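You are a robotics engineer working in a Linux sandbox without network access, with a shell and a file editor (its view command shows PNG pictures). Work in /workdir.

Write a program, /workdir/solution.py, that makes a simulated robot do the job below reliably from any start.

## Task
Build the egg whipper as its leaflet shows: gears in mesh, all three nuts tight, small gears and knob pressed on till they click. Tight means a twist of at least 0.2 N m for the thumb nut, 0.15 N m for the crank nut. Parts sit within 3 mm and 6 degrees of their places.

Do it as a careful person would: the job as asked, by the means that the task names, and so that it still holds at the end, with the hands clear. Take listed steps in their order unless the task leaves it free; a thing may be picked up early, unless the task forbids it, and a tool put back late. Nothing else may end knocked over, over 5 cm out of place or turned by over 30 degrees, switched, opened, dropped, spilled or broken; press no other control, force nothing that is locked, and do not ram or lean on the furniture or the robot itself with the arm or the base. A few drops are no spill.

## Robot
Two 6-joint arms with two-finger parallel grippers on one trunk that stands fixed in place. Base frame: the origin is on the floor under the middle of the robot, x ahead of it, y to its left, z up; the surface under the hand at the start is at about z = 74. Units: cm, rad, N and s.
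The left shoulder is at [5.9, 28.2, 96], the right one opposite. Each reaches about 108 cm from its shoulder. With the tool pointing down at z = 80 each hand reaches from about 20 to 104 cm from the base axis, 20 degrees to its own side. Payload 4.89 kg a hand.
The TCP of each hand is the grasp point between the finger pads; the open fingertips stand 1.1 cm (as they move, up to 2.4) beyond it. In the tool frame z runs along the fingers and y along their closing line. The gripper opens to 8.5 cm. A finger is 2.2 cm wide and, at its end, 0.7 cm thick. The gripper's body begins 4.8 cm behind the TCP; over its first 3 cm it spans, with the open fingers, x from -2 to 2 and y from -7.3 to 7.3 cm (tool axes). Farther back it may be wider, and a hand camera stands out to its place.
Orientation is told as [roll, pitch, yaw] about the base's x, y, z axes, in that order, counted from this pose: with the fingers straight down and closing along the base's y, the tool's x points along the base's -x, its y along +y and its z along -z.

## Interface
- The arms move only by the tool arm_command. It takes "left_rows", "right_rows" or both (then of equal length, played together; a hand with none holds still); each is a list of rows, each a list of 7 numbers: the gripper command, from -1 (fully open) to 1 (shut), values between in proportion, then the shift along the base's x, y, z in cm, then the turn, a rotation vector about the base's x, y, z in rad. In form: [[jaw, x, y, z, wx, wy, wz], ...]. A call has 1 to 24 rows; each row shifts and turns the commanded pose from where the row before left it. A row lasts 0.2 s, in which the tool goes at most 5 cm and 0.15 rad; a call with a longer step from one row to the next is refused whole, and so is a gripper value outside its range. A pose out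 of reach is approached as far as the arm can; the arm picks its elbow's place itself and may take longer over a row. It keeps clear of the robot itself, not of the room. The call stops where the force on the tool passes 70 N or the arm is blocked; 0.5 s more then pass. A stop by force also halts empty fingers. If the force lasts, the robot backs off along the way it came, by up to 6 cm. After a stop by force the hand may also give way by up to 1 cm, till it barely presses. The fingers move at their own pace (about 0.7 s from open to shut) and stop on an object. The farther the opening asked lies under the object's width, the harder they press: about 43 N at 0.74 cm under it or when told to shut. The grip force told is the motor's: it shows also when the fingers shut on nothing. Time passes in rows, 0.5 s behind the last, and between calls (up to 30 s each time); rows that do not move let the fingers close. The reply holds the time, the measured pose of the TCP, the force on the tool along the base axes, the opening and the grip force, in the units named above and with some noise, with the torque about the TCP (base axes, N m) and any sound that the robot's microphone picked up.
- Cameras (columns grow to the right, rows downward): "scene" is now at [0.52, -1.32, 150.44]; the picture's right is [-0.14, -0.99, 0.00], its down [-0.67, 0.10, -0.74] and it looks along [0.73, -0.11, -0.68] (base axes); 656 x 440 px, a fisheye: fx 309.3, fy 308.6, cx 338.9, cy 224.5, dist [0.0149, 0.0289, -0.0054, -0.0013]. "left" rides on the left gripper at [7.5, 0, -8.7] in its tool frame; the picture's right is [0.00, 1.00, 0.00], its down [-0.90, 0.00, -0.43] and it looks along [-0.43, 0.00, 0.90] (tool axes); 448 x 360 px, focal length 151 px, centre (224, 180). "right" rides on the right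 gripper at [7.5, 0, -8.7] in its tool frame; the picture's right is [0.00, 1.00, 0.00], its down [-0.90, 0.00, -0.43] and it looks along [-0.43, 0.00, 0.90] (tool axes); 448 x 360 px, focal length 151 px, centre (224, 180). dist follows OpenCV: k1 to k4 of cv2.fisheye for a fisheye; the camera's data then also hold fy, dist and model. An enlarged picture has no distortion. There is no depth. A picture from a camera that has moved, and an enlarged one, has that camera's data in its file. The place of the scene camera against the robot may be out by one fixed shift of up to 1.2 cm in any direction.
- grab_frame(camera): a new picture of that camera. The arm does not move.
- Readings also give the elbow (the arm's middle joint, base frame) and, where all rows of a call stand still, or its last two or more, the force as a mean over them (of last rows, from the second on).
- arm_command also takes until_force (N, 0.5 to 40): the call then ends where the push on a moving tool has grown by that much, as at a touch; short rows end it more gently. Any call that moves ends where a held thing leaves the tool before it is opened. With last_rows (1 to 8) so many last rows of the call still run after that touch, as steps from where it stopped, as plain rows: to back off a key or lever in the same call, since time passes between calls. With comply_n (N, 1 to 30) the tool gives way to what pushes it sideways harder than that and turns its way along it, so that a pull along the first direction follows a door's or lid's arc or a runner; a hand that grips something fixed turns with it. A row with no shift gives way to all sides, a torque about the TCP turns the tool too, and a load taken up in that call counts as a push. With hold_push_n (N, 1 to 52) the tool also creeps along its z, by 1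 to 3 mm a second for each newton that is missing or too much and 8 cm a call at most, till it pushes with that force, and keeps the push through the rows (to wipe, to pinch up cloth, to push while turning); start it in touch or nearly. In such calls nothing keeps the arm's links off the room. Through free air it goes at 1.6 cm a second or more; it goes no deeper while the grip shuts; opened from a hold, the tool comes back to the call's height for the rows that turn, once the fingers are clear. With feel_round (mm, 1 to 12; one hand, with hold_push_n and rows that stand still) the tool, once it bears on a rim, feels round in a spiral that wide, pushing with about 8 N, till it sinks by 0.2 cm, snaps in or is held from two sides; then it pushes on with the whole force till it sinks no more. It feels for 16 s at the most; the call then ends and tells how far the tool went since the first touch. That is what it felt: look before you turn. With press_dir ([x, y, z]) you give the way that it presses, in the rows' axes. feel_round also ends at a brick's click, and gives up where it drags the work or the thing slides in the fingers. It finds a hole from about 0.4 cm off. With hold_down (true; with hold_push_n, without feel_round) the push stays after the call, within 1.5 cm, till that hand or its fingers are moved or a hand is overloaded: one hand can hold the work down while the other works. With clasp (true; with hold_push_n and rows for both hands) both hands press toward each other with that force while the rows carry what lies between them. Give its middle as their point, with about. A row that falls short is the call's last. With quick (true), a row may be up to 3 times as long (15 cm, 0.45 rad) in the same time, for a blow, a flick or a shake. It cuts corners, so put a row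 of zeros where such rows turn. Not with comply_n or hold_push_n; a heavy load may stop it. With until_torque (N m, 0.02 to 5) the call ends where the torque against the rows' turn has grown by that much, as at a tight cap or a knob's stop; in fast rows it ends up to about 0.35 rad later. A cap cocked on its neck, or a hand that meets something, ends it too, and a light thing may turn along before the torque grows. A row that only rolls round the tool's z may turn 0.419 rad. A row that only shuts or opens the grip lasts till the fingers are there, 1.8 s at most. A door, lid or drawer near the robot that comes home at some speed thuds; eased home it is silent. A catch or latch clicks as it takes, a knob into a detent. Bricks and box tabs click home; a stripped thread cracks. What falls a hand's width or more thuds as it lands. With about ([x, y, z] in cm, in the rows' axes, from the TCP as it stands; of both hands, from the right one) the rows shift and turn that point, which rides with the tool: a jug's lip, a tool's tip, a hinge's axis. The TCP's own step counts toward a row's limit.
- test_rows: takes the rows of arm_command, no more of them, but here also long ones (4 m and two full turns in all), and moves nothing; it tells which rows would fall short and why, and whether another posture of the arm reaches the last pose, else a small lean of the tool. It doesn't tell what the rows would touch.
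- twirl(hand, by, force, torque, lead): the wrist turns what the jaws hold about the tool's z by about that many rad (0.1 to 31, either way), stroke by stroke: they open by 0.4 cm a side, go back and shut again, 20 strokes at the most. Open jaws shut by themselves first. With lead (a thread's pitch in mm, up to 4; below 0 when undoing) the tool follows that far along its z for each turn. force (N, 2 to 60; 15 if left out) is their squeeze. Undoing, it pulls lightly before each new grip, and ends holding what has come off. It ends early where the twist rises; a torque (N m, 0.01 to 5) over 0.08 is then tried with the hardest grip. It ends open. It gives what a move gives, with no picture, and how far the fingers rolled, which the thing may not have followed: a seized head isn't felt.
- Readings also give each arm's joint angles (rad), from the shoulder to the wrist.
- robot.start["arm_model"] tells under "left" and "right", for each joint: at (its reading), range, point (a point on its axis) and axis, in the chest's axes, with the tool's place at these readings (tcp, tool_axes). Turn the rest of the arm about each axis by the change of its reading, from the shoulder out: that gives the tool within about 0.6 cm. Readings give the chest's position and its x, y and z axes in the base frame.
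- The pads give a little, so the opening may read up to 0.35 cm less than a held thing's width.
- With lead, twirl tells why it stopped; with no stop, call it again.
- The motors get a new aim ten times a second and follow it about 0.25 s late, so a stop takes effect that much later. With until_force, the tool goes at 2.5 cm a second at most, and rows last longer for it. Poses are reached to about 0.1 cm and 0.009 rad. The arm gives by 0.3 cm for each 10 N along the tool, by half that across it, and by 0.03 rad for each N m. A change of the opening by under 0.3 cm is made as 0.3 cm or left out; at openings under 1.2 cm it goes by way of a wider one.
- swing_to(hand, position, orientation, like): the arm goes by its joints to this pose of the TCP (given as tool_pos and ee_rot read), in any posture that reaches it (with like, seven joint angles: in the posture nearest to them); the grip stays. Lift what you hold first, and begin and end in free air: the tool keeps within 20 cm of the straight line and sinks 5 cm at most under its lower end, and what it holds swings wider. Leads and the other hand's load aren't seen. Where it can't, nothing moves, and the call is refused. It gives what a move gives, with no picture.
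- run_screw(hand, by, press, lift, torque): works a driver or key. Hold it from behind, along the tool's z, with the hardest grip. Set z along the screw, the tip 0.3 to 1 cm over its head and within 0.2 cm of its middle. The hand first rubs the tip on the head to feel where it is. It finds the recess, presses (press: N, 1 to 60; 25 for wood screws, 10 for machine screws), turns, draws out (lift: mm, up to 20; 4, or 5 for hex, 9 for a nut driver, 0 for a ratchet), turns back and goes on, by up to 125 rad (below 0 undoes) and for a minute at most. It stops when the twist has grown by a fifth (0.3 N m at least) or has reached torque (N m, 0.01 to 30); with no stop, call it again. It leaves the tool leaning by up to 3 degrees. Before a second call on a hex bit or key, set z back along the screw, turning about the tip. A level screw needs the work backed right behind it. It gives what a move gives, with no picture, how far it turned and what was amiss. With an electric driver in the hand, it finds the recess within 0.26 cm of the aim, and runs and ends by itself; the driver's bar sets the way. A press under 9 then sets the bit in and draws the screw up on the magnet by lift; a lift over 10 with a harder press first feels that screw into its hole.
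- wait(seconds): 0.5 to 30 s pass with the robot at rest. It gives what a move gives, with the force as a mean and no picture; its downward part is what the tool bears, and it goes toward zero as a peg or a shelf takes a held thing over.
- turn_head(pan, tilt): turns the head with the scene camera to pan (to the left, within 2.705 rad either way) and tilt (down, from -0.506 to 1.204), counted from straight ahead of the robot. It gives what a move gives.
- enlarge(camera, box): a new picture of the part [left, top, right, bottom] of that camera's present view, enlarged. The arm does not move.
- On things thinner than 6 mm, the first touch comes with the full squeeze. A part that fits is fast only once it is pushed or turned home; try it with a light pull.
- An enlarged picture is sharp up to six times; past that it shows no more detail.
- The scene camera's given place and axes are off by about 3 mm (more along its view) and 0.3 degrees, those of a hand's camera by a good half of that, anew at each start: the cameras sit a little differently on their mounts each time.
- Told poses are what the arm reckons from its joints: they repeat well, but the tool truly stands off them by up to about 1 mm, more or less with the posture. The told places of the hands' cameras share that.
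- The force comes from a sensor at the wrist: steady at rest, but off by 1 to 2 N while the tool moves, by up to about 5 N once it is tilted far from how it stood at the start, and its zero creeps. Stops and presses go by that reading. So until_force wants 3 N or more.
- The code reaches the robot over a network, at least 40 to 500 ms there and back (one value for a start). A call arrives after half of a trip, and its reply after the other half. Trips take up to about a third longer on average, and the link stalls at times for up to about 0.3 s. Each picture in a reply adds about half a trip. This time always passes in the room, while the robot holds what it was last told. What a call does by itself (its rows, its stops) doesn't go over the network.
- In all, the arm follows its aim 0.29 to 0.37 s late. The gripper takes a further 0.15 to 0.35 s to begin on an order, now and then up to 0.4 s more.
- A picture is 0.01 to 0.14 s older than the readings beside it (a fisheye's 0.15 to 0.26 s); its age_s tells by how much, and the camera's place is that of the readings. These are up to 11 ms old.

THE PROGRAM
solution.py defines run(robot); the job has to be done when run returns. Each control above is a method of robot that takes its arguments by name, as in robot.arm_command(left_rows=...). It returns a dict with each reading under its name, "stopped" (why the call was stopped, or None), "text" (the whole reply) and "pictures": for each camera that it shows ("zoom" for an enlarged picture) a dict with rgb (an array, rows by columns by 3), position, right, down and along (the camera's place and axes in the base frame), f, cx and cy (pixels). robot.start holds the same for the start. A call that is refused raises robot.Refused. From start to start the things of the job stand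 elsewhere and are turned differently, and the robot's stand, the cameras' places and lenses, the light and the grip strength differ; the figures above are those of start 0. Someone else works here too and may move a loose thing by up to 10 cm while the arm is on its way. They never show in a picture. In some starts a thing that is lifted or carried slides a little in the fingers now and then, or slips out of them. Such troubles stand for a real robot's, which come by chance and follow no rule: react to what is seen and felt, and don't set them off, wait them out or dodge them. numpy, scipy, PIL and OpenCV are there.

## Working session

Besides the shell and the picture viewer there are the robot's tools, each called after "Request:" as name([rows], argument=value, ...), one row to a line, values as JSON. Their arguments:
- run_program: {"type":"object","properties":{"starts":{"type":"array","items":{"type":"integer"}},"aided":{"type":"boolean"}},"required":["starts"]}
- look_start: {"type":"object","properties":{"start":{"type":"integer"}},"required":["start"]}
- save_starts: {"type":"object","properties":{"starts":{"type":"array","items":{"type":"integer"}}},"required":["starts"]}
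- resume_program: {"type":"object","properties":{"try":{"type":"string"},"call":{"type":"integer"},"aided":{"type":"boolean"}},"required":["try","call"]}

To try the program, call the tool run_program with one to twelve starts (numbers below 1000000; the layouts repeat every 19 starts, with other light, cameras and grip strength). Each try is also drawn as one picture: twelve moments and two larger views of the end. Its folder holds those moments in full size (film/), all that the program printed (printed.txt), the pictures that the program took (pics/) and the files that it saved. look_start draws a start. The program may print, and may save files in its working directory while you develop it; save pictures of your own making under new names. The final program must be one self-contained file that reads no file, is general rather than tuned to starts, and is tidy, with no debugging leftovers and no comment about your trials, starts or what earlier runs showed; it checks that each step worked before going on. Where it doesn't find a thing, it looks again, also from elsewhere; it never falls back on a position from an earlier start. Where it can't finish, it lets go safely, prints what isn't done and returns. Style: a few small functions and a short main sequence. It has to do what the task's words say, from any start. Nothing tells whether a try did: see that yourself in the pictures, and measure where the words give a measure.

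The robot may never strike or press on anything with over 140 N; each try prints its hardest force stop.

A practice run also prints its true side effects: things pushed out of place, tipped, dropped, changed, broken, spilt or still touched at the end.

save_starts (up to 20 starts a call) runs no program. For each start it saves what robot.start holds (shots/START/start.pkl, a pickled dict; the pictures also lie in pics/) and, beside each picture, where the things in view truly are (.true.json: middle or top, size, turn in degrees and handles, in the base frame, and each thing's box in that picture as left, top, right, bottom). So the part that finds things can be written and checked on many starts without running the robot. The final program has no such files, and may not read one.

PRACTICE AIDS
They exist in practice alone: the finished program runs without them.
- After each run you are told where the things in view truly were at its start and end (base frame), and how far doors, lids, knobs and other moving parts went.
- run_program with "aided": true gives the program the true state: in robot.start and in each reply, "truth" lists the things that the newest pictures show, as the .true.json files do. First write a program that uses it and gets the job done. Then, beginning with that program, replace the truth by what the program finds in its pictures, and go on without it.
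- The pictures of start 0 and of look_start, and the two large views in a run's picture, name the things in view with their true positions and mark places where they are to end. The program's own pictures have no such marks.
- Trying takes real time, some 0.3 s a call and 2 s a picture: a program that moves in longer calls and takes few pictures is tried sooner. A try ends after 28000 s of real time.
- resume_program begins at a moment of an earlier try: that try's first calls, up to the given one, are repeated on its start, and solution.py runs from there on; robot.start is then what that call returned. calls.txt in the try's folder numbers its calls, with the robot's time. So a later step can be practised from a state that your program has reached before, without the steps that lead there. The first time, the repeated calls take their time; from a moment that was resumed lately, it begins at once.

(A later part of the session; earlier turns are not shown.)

Request:
run_program(starts=[55,56,57,58,59,60,61,62], aided=true)

```text
start 55: the program ran to its end; ended at 2692 s after 2362 calls; force stops 0; side effects: none; picture: runs/026_start55/film.png
truly, at the start (base frame, cm): whipper base middle [53.2, 2.1, 81.2], turned 94.0 degrees; whipper bowl middle [53.5, -20.0, 77.8], turned -107.0 degrees; gear deck middle [64.5, 25.4, 76.6], turned -86.0 degrees; bridge plate middle [77.5, 26.3, 75.8], turned -86.0 degrees; beater middle [87.0, -26.2, 78.2], turned 155.0 degrees; beater middle [75.3, 8.4, 78.2], turned 0.0 degrees; large gear middle [69.4, -4.2, 78.5], turned 101.0 degrees; spacer sleeve middle [53.8, 17.8, 75.3], turned -180.0 degrees; spacer sleeve middle [91.9, 32.1, 75.3], turned -78.0 degrees; crank arm middle [85.4, -16.5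, 75.2], turned -97.0 degrees; funnel middle [80.1, -0.6, 77.3], turned -136.0 degrees; yolk strainer middle [95.0, -46.3, 74.9], turned 165.0 degrees; small gear middle [98.1, -32.6, 74.8], turned -158.0 degrees; small gear middle [59.9, -34.3, 74.8], turned 37.0 degrees; thumb nut middle [58.9, 52.2, 74.8], turned 63.0 degrees; crank nut middle [68.6, 43.6, 74.8], turned -157.0 degrees
truly, at the end (base frame, cm): whipper base middle [53.2, 2.1, 81.2], turned 94.0 degrees; whipper bowl middle [52.7, 2.0, 79.4], turned -97.0 degrees; gear deck middle [52.6, 2.1, 84.5], turned 94.0 degrees; bridge plate middle [77.5, 26.3, 75.8], turned -86.0 degrees; beater middle [86.2, -27.8, 75.6], turned -21.0 degrees; beater middle [75.3, 8.4, 78.2], turned 0.0 degrees; large gear middle [59.3, -10.4, 76.2], turned 143.0 degrees; spacer sleeve middle [53.8, 17.8, 75.3], turned -180.0 degrees; spacer sleeve middle [50.4, 35.1, 75.3], turned -171.0 degrees; crank arm middle [58.7, -29.1, 75.2], turned 180.0 degrees; funnel middle [48.9, -34.1, 77.3], turned -99.0 degrees; yolk strainer middle [39.0, -28.6, 74.9], turned 89.0 degrees; small gear middle [98.1, -32.6, 74.8], turned -158.0 degrees; small gear middle [39.9, -16.0, 74.8], turned -30.0 degrees; thumb nut middle [38.5, 18.1, 74.8], turned 8.0 degrees; crank nut middle [48.0, 26.1, 74.8], turned -91.0 degrees
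Trouble: the beater has moved.
Trouble: the beater cannot be gripped where it lies.
Trouble: the beater has moved.
Trouble: the beater cannot be gripped where it lies.
Trouble: the beater cannot be gripped where it lies.
Trouble: the beater cannot be gripped where it lies.
Trouble: the large gear cannot be found.
Trouble: the large gear cannot be found.
Trouble: the large gear cannot be found.
Trouble: the knob is not in the fingers.
Trouble: the right arm falls short.
Trouble: the right arm falls short.

start 56: the program ran to its end; ended at 1365 s after 1156 calls; force stops 0; side effects: none; picture: runs/026_start56/film.png
truly, at the start (base frame, cm): whipper base middle [51.3, -13.3, 81.2], turned 87.0 degrees; whipper bowl middle [58.1, -33.4, 77.8], turned -102.0 degrees; gear deck middle [49.7, 6.9, 76.6], turned -174.0 degrees; bridge plate middle [67.3, 12.7, 75.8], turned -87.0 degrees; beater middle [71.2, -27.1, 79.0], turned -91.0 degrees; beater middle [62.8, -44.8, 78.2], turned 30.0 degrees; large gear middle [70.2, -14.8, 78.5], turned 34.0 degrees; spacer sleeve middle [52.0, 23.9, 75.3], turned -4.0 degrees; spacer sleeve middle [70.8, 25.4, 75.3], turned -105.0 degrees; crank arm middle [78.4, -4.9, 75.2], turned 177.0 degrees; funnel middle [71.1, -39.2, 80.1], turned -91.0 degrees; yolk strainer middle [81.7, -39.7, 74.9], turned 17.0 degrees; small gear middle [33.4, -21.4, 74.8], turned -44.0 degrees; small gear middle [93.9, -51.3, 74.8], turned -35.0 degrees; thumb nut middle [74.7, 39.3, 74.8], turned -127.0 degrees; thumb nut middle [65.2, -1.7, 74.8], turned 51.0 degrees
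truly, at the end (base frame, cm): whipper base middle [51.3, -13.3, 81.2], turned 87.0 degrees; whipper bowl middle [50.8, -13.2, 79.4], turned -135.0 degrees; gear deck middle [50.7, -13.3, 84.5], turned 87.0 degrees; bridge plate middle [67.3, 12.8, 75.8], turned -87.0 degrees; beater middle [40.5, -33.5, 78.2], turned -82.0 degrees; beater middle [62.8, -44.8, 78.2], turned 30.0 degrees; large gear middle [72.8, -2.0, 76.2], turned -43.0 degrees; spacer sleeve middle [52.0, 23.9, 75.3], turned -4.0 degrees; spacer sleeve middle [72.0, 31.5, 75.3], turned 131.0 degrees; crank arm middle [39.0, 31.5, 75.2], turned -180.0 degrees; funnel middle [36.1, -19.1, 77.3], turned -113.0 degrees; yolk strainer middle [50.1, -44.1, 74.9], turned -32.0 degrees; small gear middle [55.5, -36.0, 74.8], turned -60.0 degrees; small gear middle [93.9, -51.3, 74.8], turned -35.0 degrees; thumb nut middle [82.0, 29.6, 74.8], turned -138.0 degrees; thumb nut middle [65.2, -1.7, 74.8], turned 51.0 degrees
Trouble: the crank cannot be gripped where it lies.
Trouble: the crank cannot be gripped where it lies.
Trouble: the large gear has slid out of the grip.

start 57: the program ran to its end; ended at 2550 s after 2357 calls; force stops 0; side effects: none; picture: runs/026_start57/film.png
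truly, at the start (base frame, cm): whipper base middle [50.4, -4.6, 81.2], turned 104.0 degrees; whipper bowl middle [57.3, -26.9, 77.8], turned -71.0 degrees; gear deck middle [47.9, 19.6, 76.2], turned -4.0 degrees; bridge plate middle [70.0, 17.7, 75.8], turned -100.0 degrees; beater middle [85.8, -41.4, 78.2], turned 165.0 degrees; beater middle [63.9, -39.7, 78.2], turned 174.0 degrees; large gear middle [71.4, -10.2, 78.5], turned 31.0 degrees; spacer sleeve middle [60.8, 35.2, 75.3], turned -49.0 degrees; spacer sleeve middle [45.0, 30.0, 75.3], turned -47.0 degrees; crank arm middle [71.3, 1.0, 75.2], turned -61.0 degrees; funnel middle [95.5, -29.4, 77.3], turned -68.0 degrees; yolk strainer middle [82.7, -34.4, 74.9], turned 80.0 degrees; small gear middle [38.3, -26.9, 74.8], turned -76.0 degrees; small gear middle [42.5, -35.0, 74.8], turned 21.0 degrees; thumb nut middle [79.0, 27.5, 74.8], turned -52.0 degrees; thumb nut middle [42.2, 40.8, 74.8], turned 52.0 degrees
truly, at the end (base frame, cm): whipper base middle [50.4, -4.6, 81.2], turned 104.0 degrees; whipper bowl middle [49.8, -4.8, 79.4], turned -55.0 degrees; gear deck middle [49.8, -4.8, 84.5], turned 104.0 degrees; bridge plate middle [70.0, 17.8, 75.8], turned -100.0 degrees; beater middle [85.8, -41.4, 78.2], turned 165.0 degrees; beater middle [73.6, -42.2, 75.5], turned -88.0 degrees; large gear middle [80.1, -2.0, 76.1], turned -111.0 degrees; spacer sleeve middle [60.8, 35.2, 75.3], turned -49.0 degrees; spacer sleeve middle [37.5, 27.0, 75.3], turned -164.0 degrees; crank arm middle [73.5, 6.1, 76.3], turned -48.0 degrees; funnel middle [36.6, -13.5, 77.3], turned -47.0 degrees; yolk strainer middle [56.2, -29.1, 74.9], turned 81.0 degrees; small gear middle [39.2, -23.1, 74.8], turned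 -90.0 degrees; small gear middle [42.5, -35.0, 74.8], turned 21.0 degrees; thumb nut middle [79.0, 27.5, 74.8], turned -52.0 degrees; thumb nut middle [79.8, 40.0, 74.8], turned 69.0 degrees
Trouble: the fingers met something beside the beater.
Trouble: the fingers met something beside the beater.
Trouble: the fingers met something beside the beater.
Trouble: the beater cannot be gripped where it lies.
Trouble: the beater cannot be gripped where it lies.
Trouble: the fingers met something beside the beater.
Trouble: the crank nut has shifted in the fingers.
Trouble: the crank cannot be gripped where it lies.
Trouble: the crank is not in the fingers.
Trouble: the crank cannot be gripped where it lies.
Trouble: the crank cannot be gripped where it lies.
Trouble: the crank cannot be gripped where it lies.
Trouble: the crank cannot be gripped where it lies.
Trouble: the large gear cannot be gripped where it lies.
Trouble: the large gear cannot be brought there as it is held.
Trouble: the large gear cannot be found.
Trouble: the large gear cannot be found.
Trouble: the large gear cannot be found.
Trouble: the large gear cannot be found.

start 58: the program ran to its end; ended at 3844 s after 3594 calls; force stops 0; side effects: whip spacer0 on the floor; picture: runs/026_start58/film.png
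truly, at the start (base frame, cm): whipper base middle [52.9, -2.2, 81.2], turned 73.0 degrees; whipper bowl middle [62.7, -34.3, 77.8], turned 94.0 degrees; gear deck middle [77.1, 41.5, 75.2], turned -29.0 degrees; bridge plate middle [74.7, 18.4, 75.8], turned -91.0 degrees; beater middle [60.0, -18.4, 78.2], turned 110.0 degrees; beater middle [85.0, -24.7, 78.2], turned 165.0 degrees; large gear middle [74.6, -2.4, 78.5], turned 92.0 degrees; spacer sleeve middle [36.2, 6.3, 75.3], turned 83.0 degrees; spacer sleeve middle [38.8, 22.8, 75.3], turned -74.0 degrees; crank arm middle [88.3, 19.6, 75.2], turned 170.0 degrees; funnel middle [88.9, -40.5, 77.3], turned -63.0 degrees; yolk strainer middle [90.2, -52.4, 74.9], turned 96.0 degrees; small gear middle [51.5, -23.5, 74.8], turned -7.0 degrees; small gear middle [69.2, -15.0, 74.8], turned -176.0 degrees; thumb nut middle [58.4, 30.8, 74.8], turned -15.0 degrees; thumb nut middle [45.5, 23.9, 74.8], turned -144.0 degrees
truly, at the end (base frame, cm): whipper base middle [52.9, -2.2, 81.2], turned 73.0 degrees; whipper bowl middle [52.1, -2.0, 79.4], turned 91.0 degrees; gear deck middle [52.3, -2.0, 84.5], turned 73.0 degrees; bridge plate middle [74.7, 18.4, 75.8], turned -91.0 degrees; beater middle [58.3, -12.9, 75.5], turned 159.0 degrees; beater middle [85.0, -24.7, 78.2], turned 165.0 degrees; large gear middle [82.8, -9.1, 76.2], turned 29.0 degrees; spacer sleeve middle [38.8, 22.8, 75.3], turned -74.0 degrees; crank arm middle [37.3, 35.0, 75.2], turned -180.0 degrees; funnel middle [36.9, -13.4, 77.3], turned 122.0 degrees; yolk strainer middle [52.5, -26.0, 74.9], turned 136.0 degrees; small gear middle [37.8, -52.9, 74.8], turned -60.0 degrees; small gear middle [69.2, -15.0, 74.8], turned -176.0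 degrees; thumb nut middle [40.4, -21.9, 74.8], turned 121.0 degrees; thumb nut middle [45.5, 23.9, 74.8], turned -144.0 degrees; crank nut middle [63.4, -24.0, 74.8], turned 3.0 degrees
Trouble: the fingers met something beside the beater.
Trouble: the beater is not in the fingers.
Trouble: the fingers met something beside the beater.
Trouble: the fingers met something beside the beater.
Trouble: the fingers met something beside the beater.
Trouble: the beater cannot be found.
Trouble: the left arm stopped: stopped in row 22 (left hand): the held thing left the tool; the commanded pose is now the measured one.
Trouble: the large gear cannot be found.
Trouble: the large gear cannot be found.
Trouble: the large gear cannot be found.
Trouble: the large gear cannot be gripped where it lies.
Trouble: the large gear cannot be found.
Trouble: the large gear cannot be found.
Trouble: the crank nut has slid out of the grip.
Trouble: the sleeve cannot be gripped where it lies.
Trouble: the sleeve cannot be gripped where it lies.
Trouble: the sleeve cannot be gripped where it lies.
Trouble: the sleeve cannot be gripped where it lies.
Trouble: the sleeve cannot be gripped where it lies.
Trouble: the sleeve cannot be gripped where it lies.

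start 59: the program ran to its end; ended at 2274 s after 2121 calls; force stops 0; side effects: whip knob on the floor; picture: runs/026_start59/film.png
truly, at the start (base frame, cm): whipper base middle [59.2, -5.1, 81.2], turned 177.0 degrees; whipper bowl middle [53.8, -23.7, 77.8], turned -7.0 degrees; gear deck middle [54.4, 18.8, 76.6], turned 9.0 degrees; bridge plate middle [79.0, 16.6, 75.8], turned -85.0 degrees; beater middle [88.6, -5.5, 78.2], turned 70.0 degrees; beater middle [68.6, -25.9, 78.2], turned -19.0 degrees; large gear middle [78.8, -11.4, 78.5], turned -114.0 degrees; spacer sleeve middle [63.9, 29.8, 75.3], turned -134.0 degrees; spacer sleeve middle [83.7, 35.4, 75.3], turned -48.0 degrees; crank arm middle [92.1, 26.9, 75.2], turned -12.0 degrees; funnel middle [97.8, -31.0, 77.3], turned -42.0 degrees; yolk strainer middle [103.8, -40.8, 74.9], turned -92.0 degrees; small gear middle [66.4, -40.3, 74.8], turned 34.0 degrees; small gear middle [54.6, -37.4, 74.8], turned 67.0 degrees; thumb nut middle [90.4, 41.0, 74.8], turned -25.0 degrees; crank nut middle [83.5, -2.8, 74.8], turned 91.0 degrees
truly, at the end (base frame, cm): whipper base middle [59.2, -5.1, 81.2], turned 177.0 degrees; whipper bowl middle [59.2, -5.7, 79.4], turned -19.0 degrees; gear deck middle [59.3, -5.8, 84.5], turned 177.0 degrees; bridge plate middle [79.0, 16.6, 75.8], turned -85.0 degrees; beater middle [43.0, -30.0, 78.2], turned 70.0 degrees; beater middle [68.9, -18.9, 75.5], turned -18.0 degrees; large gear middle [41.4, -49.2, 78.5], turned -87.0 degrees; spacer sleeve middle [63.9, 29.8, 75.3], turned -134.0 degrees; spacer sleeve middle [87.0, 53.0, 74.9], turned -19.0 degrees; crank arm middle [69.9, 40.0, 75.2], turned 0.0 degrees; funnel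 middle [60.0, -30.5, 77.3], turned -16.0 degrees; yolk strainer middle [71.5, -31.0, 74.9], turned 45.0 degrees; small gear middle [66.4, -40.3, 74.8], turned 34.0 degrees; small gear middle [55.0, -41.4, 74.8], turned 45.0 degrees; thumb nut middle [52.3, 20.6, 74.8], turned 86.0 degrees; thumb nut middle [107.2, 27.0, 75.4], turned 93.0 degrees
Trouble: the beater cannot be gripped where it lies.
Trouble: the beater cannot be gripped where it lies.
Trouble: the beater cannot be gripped where it lies.
Trouble: the fingers met something beside the thumb nut.
Trouble: the fingers met something beside the thumb nut.
Trouble: the thumb nut has moved.
Trouble: the thumb nut has moved.
Trouble: the thumb nut has moved.
Trouble: the thumb nut has moved.
solution.py:1769: RuntimeWarning: invalid value encountered in arccos
  log('  pick', arm.side, thing.kind.name, thing.pose[:3, 3], 'tilt %.0f' % np.degrees(np.arccos(-tool[2, 2]))); _pick(b, arm, thing, tool, v); log('  held open=%.2f' % arm.opening)
Trouble: the knob cannot be gripped where it lies.
Trouble: the knob cannot be gripped where it lies.
Trouble: the knob cannot be gripped where it lies.
Trouble: the knob cannot be gripped where it lies.
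Trouble: the knob cannot be gripped where it lies.
Trouble: the knob cannot be gripped where it lies.
Trouble: the sleeve cannot be gripped where it lies.
Trouble: the sleeve cannot be gripped where it lies.
Trouble: the sleeve cannot be gripped where it lies.
Trouble: the sleeve cannot be gripped where it lies.
Trouble: the sleeve cannot be gripped where it lies.
Trouble: the sleeve cannot be gripped where it lies.

start 60: the program ran to its end; ended at 2828 s after 2487 calls; force stops 0; side effects: none; picture: runs/026_start60/film.png
truly, at the start (base frame, cm): whipper base middle [58.5, 5.0, 81.2], turned -94.0 degrees; whipper bowl middle [57.7, -18.4, 77.8], turned -87.0 degrees; gear deck middle [48.4, 32.3, 76.5], turned 33.0 degrees; bridge plate middle [64.9, 33.8, 75.8], turned -71.0 degrees; beater middle [75.4, -32.7, 78.2], turned -164.0 degrees; beater middle [54.3, -32.8, 78.2], turned 179.0 degrees; large gear middle [73.9, -1.4, 78.5], turned -83.0 degrees; spacer sleeve middle [43.1, 49.3, 75.3], turned 85.0 degrees; spacer sleeve middle [54.7, 52.3, 75.3], turned 98.0 degrees; crank arm middle [85.6, 31.6, 75.2], turned 57.0 degrees; funnel middle [45.9, -36.9, 77.3], turned 11.0 degrees; yolk strainer middle [81.0, -42.7, 74.9], turned 25.0 degrees; small gear middle [43.0, 6.0, 74.8], turned -113.0 degrees; small gear middle [39.8, -11.6, 74.8], turned 44.0 degrees; thumb nut middle [48.3, 49.1, 74.8], turned -2.0 degrees; crank nut middle [72.1, 8.0, 74.8], turned 111.0 degrees
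truly, at the end (base frame, cm): whipper base middle [58.5, 5.0, 81.2], turned -94.0 degrees; whipper bowl middle [59.0, 4.9, 79.4], turned -84.0 degrees; gear deck middle [59.2, 5.0, 84.5], turned -94.0 degrees; bridge plate middle [64.9, 33.8, 75.8], turned -71.0 degrees; beater middle [66.4, -20.1, 75.5], turned 43.0 degrees; beater middle [48.5, -36.3, 75.6], turned -25.0 degrees; large gear middle [78.6, -8.7, 76.2], turned 152.0 degrees; spacer sleeve middle [43.1, 49.3, 75.3], turned 85.0 degrees; spacer sleeve middle [78.5, 32.7, 75.3], turned 61.0 degrees; crank arm middle [85.0, 25.0, 75.2], turned -83.0 degrees; funnel middle [43.8, -34.8, 75.7], turned 32.0 degrees; yolk strainer middle [82.9, -36.9, 74.9], turned -100.0 degrees; small gear middle [43.0, 6.0, 74.8], turned -113.0 degrees; small gear middle [40.5, -21.4, 74.8], turned -1.0 degrees; thumb nut middle [38.1, 23.6, 74.8], turned -83.0 degrees; thumb nut middle [39.5, 33.3, 74.8], turned 180.0 degrees
Trouble: the beater cannot be gripped where it lies.
Trouble: the fingers met something beside the beater.
Trouble: the beater cannot be gripped where it lies.
Trouble: the beater cannot be gripped where it lies.
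Trouble: the beater is not in the fingers.
Trouble: the beater has moved.
Trouble: the crank cannot be gripped where it lies.
Trouble: the crank cannot be gripped where it lies.
Trouble: the crank cannot be gripped where it lies.
Trouble: the crank cannot be gripped where it lies.
Trouble: the crank cannot be gripped where it lies.
Trouble: the crank cannot be gripped where it lies.
Trouble: the large gear cannot be found.
Trouble: the large gear cannot be found.
Trouble: the large gear cannot be gripped where it lies.
Trouble: the large gear cannot be gripped where it lies.
Trouble: the large gear cannot be gripped where it lies.
Trouble: the funnel cannot be found.
Trouble: the funnel cannot be found.
Trouble: the funnel cannot be found.
Trouble: the funnel cannot be found.
Trouble: the funnel cannot be found.
Trouble: the funnel cannot be found.

start 61: the program ran to its end; ended at 2833 s after 2311 calls; force stops 0; side effects: none; picture: runs/026_start61/film.png
truly, at the start (base frame, cm): whipper base middle [51.7, 1.6, 81.2], turned 148.0 degrees; whipper bowl middle [55.6, -21.2, 77.8], turned -82.0 degrees; gear deck middle [50.2, 26.1, 76.6], turned -26.0 degrees; bridge plate middle [69.6, 23.8, 75.8], turned -93.0 degrees; beater middle [88.0, -27.4, 78.2], turned 46.0 degrees; beater middle [62.8, -35.6, 78.2], turned -136.0 degrees; large gear middle [76.7, -6.4, 78.5], turned 121.0 degrees; spacer sleeve middle [86.2, 33.8, 75.3], turned 54.0 degrees; spacer sleeve middle [79.2, 23.2, 75.3], turned 44.0 degrees; crank arm middle [74.7, 4.4, 75.2], turned 180.0 degrees; funnel middle [72.4, -33.7, 80.1], turned -93.0 degrees; yolk strainer middle [82.8, -38.5, 74.9], turned -166.0 degrees; small gear middle [38.7, -24.7, 74.8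], turned 24.0 degrees; small gear middle [91.0, -41.3, 74.8], turned -74.0 degrees; thumb nut middle [80.6, 43.8, 74.8], turned 143.0 degrees; thumb nut middle [62.8, 42.2, 74.8], turned -177.0 degrees
truly, at the end (base frame, cm): whipper base middle [51.7, 1.6, 81.2], turned 148.0 degrees; whipper bowl middle [51.3, 0.9, 79.4], turned -30.0 degrees; gear deck middle [51.4, 1.1, 84.5], turned 147.0 degrees; bridge plate middle [69.6, 23.8, 75.8], turned -93.0 degrees; beater middle [79.5, -19.5, 75.5], turned 6.0 degrees; beater middle [62.8, -35.6, 78.2], turned -136.0 degrees; large gear middle [82.0, -17.0, 76.1], turned -42.0 degrees; spacer sleeve middle [49.6, 41.4, 75.3], turned 55.0 degrees; spacer sleeve middle [79.2, 23.2, 75.3], turned 44.0 degrees; crank arm middle [42.2, 22.6, 75.2], turned 0.0 degrees; funnel middle [43.4, -28.5, 77.3], turned -124.0 degrees; yolk strainer middle [75.0, -31.2, 74.9], turned -95.0 degrees; small gear middle [37.4, -20.0, 74.8], turned 60.0 degrees; small gear middle [91.0, -41.3, 74.8], turned -74.0 degrees; thumb nut middle [36.9, 13.6, 74.8], turned 14.0 degrees; crank nut middle [44.4, -40.5, 74.8], turned 160.0 degrees
Trouble: the fingers met something beside the beater.
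Trouble: the fingers met something beside the beater.
Trouble: the beater cannot be gripped where it lies.
Trouble: the beater cannot be gripped where it lies.
Trouble: the beater cannot be gripped where it lies.
Trouble: the beater has moved.
Trouble: the large gear cannot be found.
Trouble: the large gear cannot be found.
Trouble: the large gear cannot be found.
Trouble: the large gear cannot be found.
Trouble: the large gear cannot be found.
Trouble: the large gear cannot be found.
Trouble: the strainer cannot be gripped where it lies.
Trouble: the strainer is not in the fingers.
Trouble: the strainer cannot be gripped where it lies.
Trouble: the right arm finds no clear way.
Trouble: the right arm finds no clear way.
Trouble: the right arm finds no clear way.

start 62: the program ran to its end; ended at 3100 s after 2800 calls; force stops 0; side effects: none; picture: runs/026_start62/film.png
truly, at the start (base frame, cm): whipper base middle [46.1, -10.5, 81.2], turned -3.0 degrees; whipper bowl middle [62.4, -38.4, 77.8], turned -67.0 degrees; gear deck middle [62.6, 11.1, 76.6], turned -97.0 degrees; bridge plate middle [75.5, 9.6, 75.8], turned -97.0 degrees; beater middle [73.9, -51.7, 78.2], turned -155.0 degrees; beater middle [63.0, -25.8, 78.2], turned -67.0 degrees; large gear middle [81.1, -20.8, 78.5], turned -163.0 degrees; spacer sleeve middle [51.5, 28.5, 75.3], turned 60.0 degrees; crank arm middle [67.3, -14.6, 75.2], turned 141.0 degrees; funnel middle [77.4, -43.2, 80.1], turned -88.0 degrees; yolk strainer middle [87.6, -52.1, 74.9], turned 121.0 degrees; small gear middle [54.8, -52.2, 74.8], turned 164.0 degrees; small gear middle [51.9, -24.4, 74.8], turned 57.0 degrees; thumb nut middle [95.8, 13.7, 74.8], turned -114.0 degrees;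 thumb nut middle [49.3, 3.0, 74.8], turned -175.0 degrees; crank nut middle [89.0, 24.1, 74.8], turned -165.0 degrees
truly, at the end (base frame, cm): whipper base middle [46.1, -10.5, 81.2], turned -3.0 degrees; whipper bowl middle [46.1, -10.0, 79.4], turned -71.0 degrees; gear deck middle [46.2, -9.9, 84.5], turned -3.0 degrees; bridge plate middle [75.5, 9.6, 75.8], turned -97.0 degrees; beater middle [68.9, -42.8, 75.5], turned -108.0 degrees; beater middle [76.1, -9.1, 78.2], turned -78.0 degrees; large gear middle [84.6, -19.1, 76.2], turned -7.0 degrees; spacer sleeve middle [36.4, 19.0, 75.3], turned 32.0 degrees; spacer sleeve middle [75.8, 30.2, 75.3], turned 144.0 degrees; crank arm middle [38.4, -29.6, 75.2], turned -180.0 degrees; funnel middle [77.9, -54.9, 75.7], turned -124.0 degrees; yolk strainer middle [54.9, 37.0, 74.9], turned 141.0 degrees; small gear middle [54.8, -52.2, 74.8], turned 164.0 degrees; small gear middle [61.6, -30.1, 74.8], turned 30.0 degrees; thumb nut middle [95.8, 13.7, 74.8], turned -114.0 degrees; thumb nut middle [37.4, 37.0, 74.8], turned -63.0 degrees
Trouble: the beater cannot be gripped where it lies.
Trouble: the right arm stopped: stopped in row 5 (right hand): the held thing left the tool; the commanded pose is now the measured one.
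Trouble: the crank cannot be gripped where it lies.
Trouble: the large gear cannot be found.
Trouble: the large gear cannot be gripped where it lies.
Trouble: the large gear cannot be found.
Trouble: the large gear cannot be found.
Trouble: the large gear cannot be found.
Trouble: the large gear cannot be found.
Trouble: the right arm stopped: stopped in row 1 (right hand): the held thing left the tool; the commanded pose is now the measured one.
Trouble: the funnel cannot be gripped where it lies.
Trouble: the funnel cannot be gripped where it lies.
Trouble: the funnel cannot be gripped where it lies.
Trouble: the funnel cannot be gripped where it lies.
Trouble: the funnel cannot be gripped where it lies.
Trouble: the funnel cannot be gripped where it lies.
```

```bash
cd /workdir && wc -l src/*.py && ls runs | tail -30
```

```text
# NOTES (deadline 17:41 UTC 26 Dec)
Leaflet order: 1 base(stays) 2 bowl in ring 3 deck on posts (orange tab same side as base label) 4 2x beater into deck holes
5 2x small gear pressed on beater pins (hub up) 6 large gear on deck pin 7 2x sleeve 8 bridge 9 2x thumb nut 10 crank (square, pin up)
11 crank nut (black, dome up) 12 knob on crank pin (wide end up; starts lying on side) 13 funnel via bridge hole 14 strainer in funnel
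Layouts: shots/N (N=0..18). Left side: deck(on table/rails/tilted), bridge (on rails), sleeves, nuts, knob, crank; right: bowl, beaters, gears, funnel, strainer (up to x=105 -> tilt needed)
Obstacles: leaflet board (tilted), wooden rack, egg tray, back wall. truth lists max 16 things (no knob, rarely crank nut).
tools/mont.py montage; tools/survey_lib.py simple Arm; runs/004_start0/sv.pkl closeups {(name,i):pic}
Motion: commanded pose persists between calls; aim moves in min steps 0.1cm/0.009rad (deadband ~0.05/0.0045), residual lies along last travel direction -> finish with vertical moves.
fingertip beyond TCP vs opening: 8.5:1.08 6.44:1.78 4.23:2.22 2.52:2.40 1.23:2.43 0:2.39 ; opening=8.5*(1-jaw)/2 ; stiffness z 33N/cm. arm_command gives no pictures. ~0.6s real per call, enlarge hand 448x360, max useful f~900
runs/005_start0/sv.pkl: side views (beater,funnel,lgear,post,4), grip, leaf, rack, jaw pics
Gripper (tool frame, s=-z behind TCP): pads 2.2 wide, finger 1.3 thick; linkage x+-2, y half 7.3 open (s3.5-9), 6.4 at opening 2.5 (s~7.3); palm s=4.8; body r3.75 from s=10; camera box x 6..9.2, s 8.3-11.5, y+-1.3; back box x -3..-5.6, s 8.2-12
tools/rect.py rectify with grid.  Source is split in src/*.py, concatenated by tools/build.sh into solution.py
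## measured geometry (cm). W frame: x along posts, label/tab at -y
base: slab 10.5x7.2 (half) r3 top z1.2; ring ro6.02 ri~5.55 z~1.85; posts x=+-8.2 shoulder r.8 z9.2, post r.4 top z14.4 r.3 (thread from 13.2); label half 3x.6 y-7.8 z.66
deck: half 9.7x6.6 r3, thick~.5; post holes r.455; beater holes (+-2.1,-2) r1.54; funnel hole (3.5,3) r.85; pin (-3.55,3.41) h1.6 r.5 top r.32; tab half 3x.27 y-6.13 h2.0
bridge: half 9.7x2.87 r1.2 centre y1.865 thick .8 (on rails z1.4); post holes r.5; shaft hole r.925; funnel hole r.85
sleeve r.9 (top .85) hole .455 h2.7; nut r1.4(top1.35) hole .42 h1.5; cnut 12-gon r1.25 h1.6 top r.8 (cyl to 1.1)
sgear body r1.62 z1.0, hub r.87 z1.6, hole .42, 12 teeth tip 2.38; lgear body r3.03 z1.6, hub r1.1 z2.2, 20 teeth tip 3.78 (teeth at 0 deg = square face normal), shaft r.8 to z7 (top r.68), square half .45 to 7.9, thread r.3 to 9.07 (top r.22)
crank: square hole half .49 at origin, bar x -1..6.45 half w .98 thick 1, pin x5.55 r.4 top z2.45 r.27. leaflet crank direction ~195deg in W
knob: r1.15 z0..1.6, r1.3 at 2.4, 1.15 at 3.1, top 3.35; hole at z=0 end. beater: collar r1.78 z6.5-7.3, boss r1.48, pin r.39 top 8.5, whisk r1.25 (in rack +0.8)
funnel rim r2.71/2.45 z5.5-6.6, stem r.7 to z4.2 (in rack +2.8); strainer rim r2.71/2.45 h1.8; bowl rim r6.25-6.32 z7.55
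leaflet 42x30 board, top edge z~100.5, 14.5 behind foot; wall ~20 behind leaflet foot; rack top 20.3x5 z81.3 holes -5.85(r1.68),0(r1.68),+6.3(r1.02), feet 8.2x1.6 at +-9.15; eggs r2.2 top~81
   28 src/00_head.py
  124 src/10_geometry.py
  207 src/20_parts.py
  310 src/30_vision.py
  173 src/40_arm.py
  123 src/50_bench.py
  216 src/55_finding.py
  222 src/60_hands.py
  271 src/70_steps.py
 1674 total
022_start18
023_start0
024_start11
024_start13
024_start14
024_start15
024_start17
024_start18
024_start3
024_start8
025_start38
025_start39
025_start40
025_start42
025_start43
025_start44
025_start45
025_start47
025_start48
025_start50
025_start52
025_start54
026_start55
026_start56
026_start57
026_start58
026_start59
026_start60
026_start61
026_start62
```

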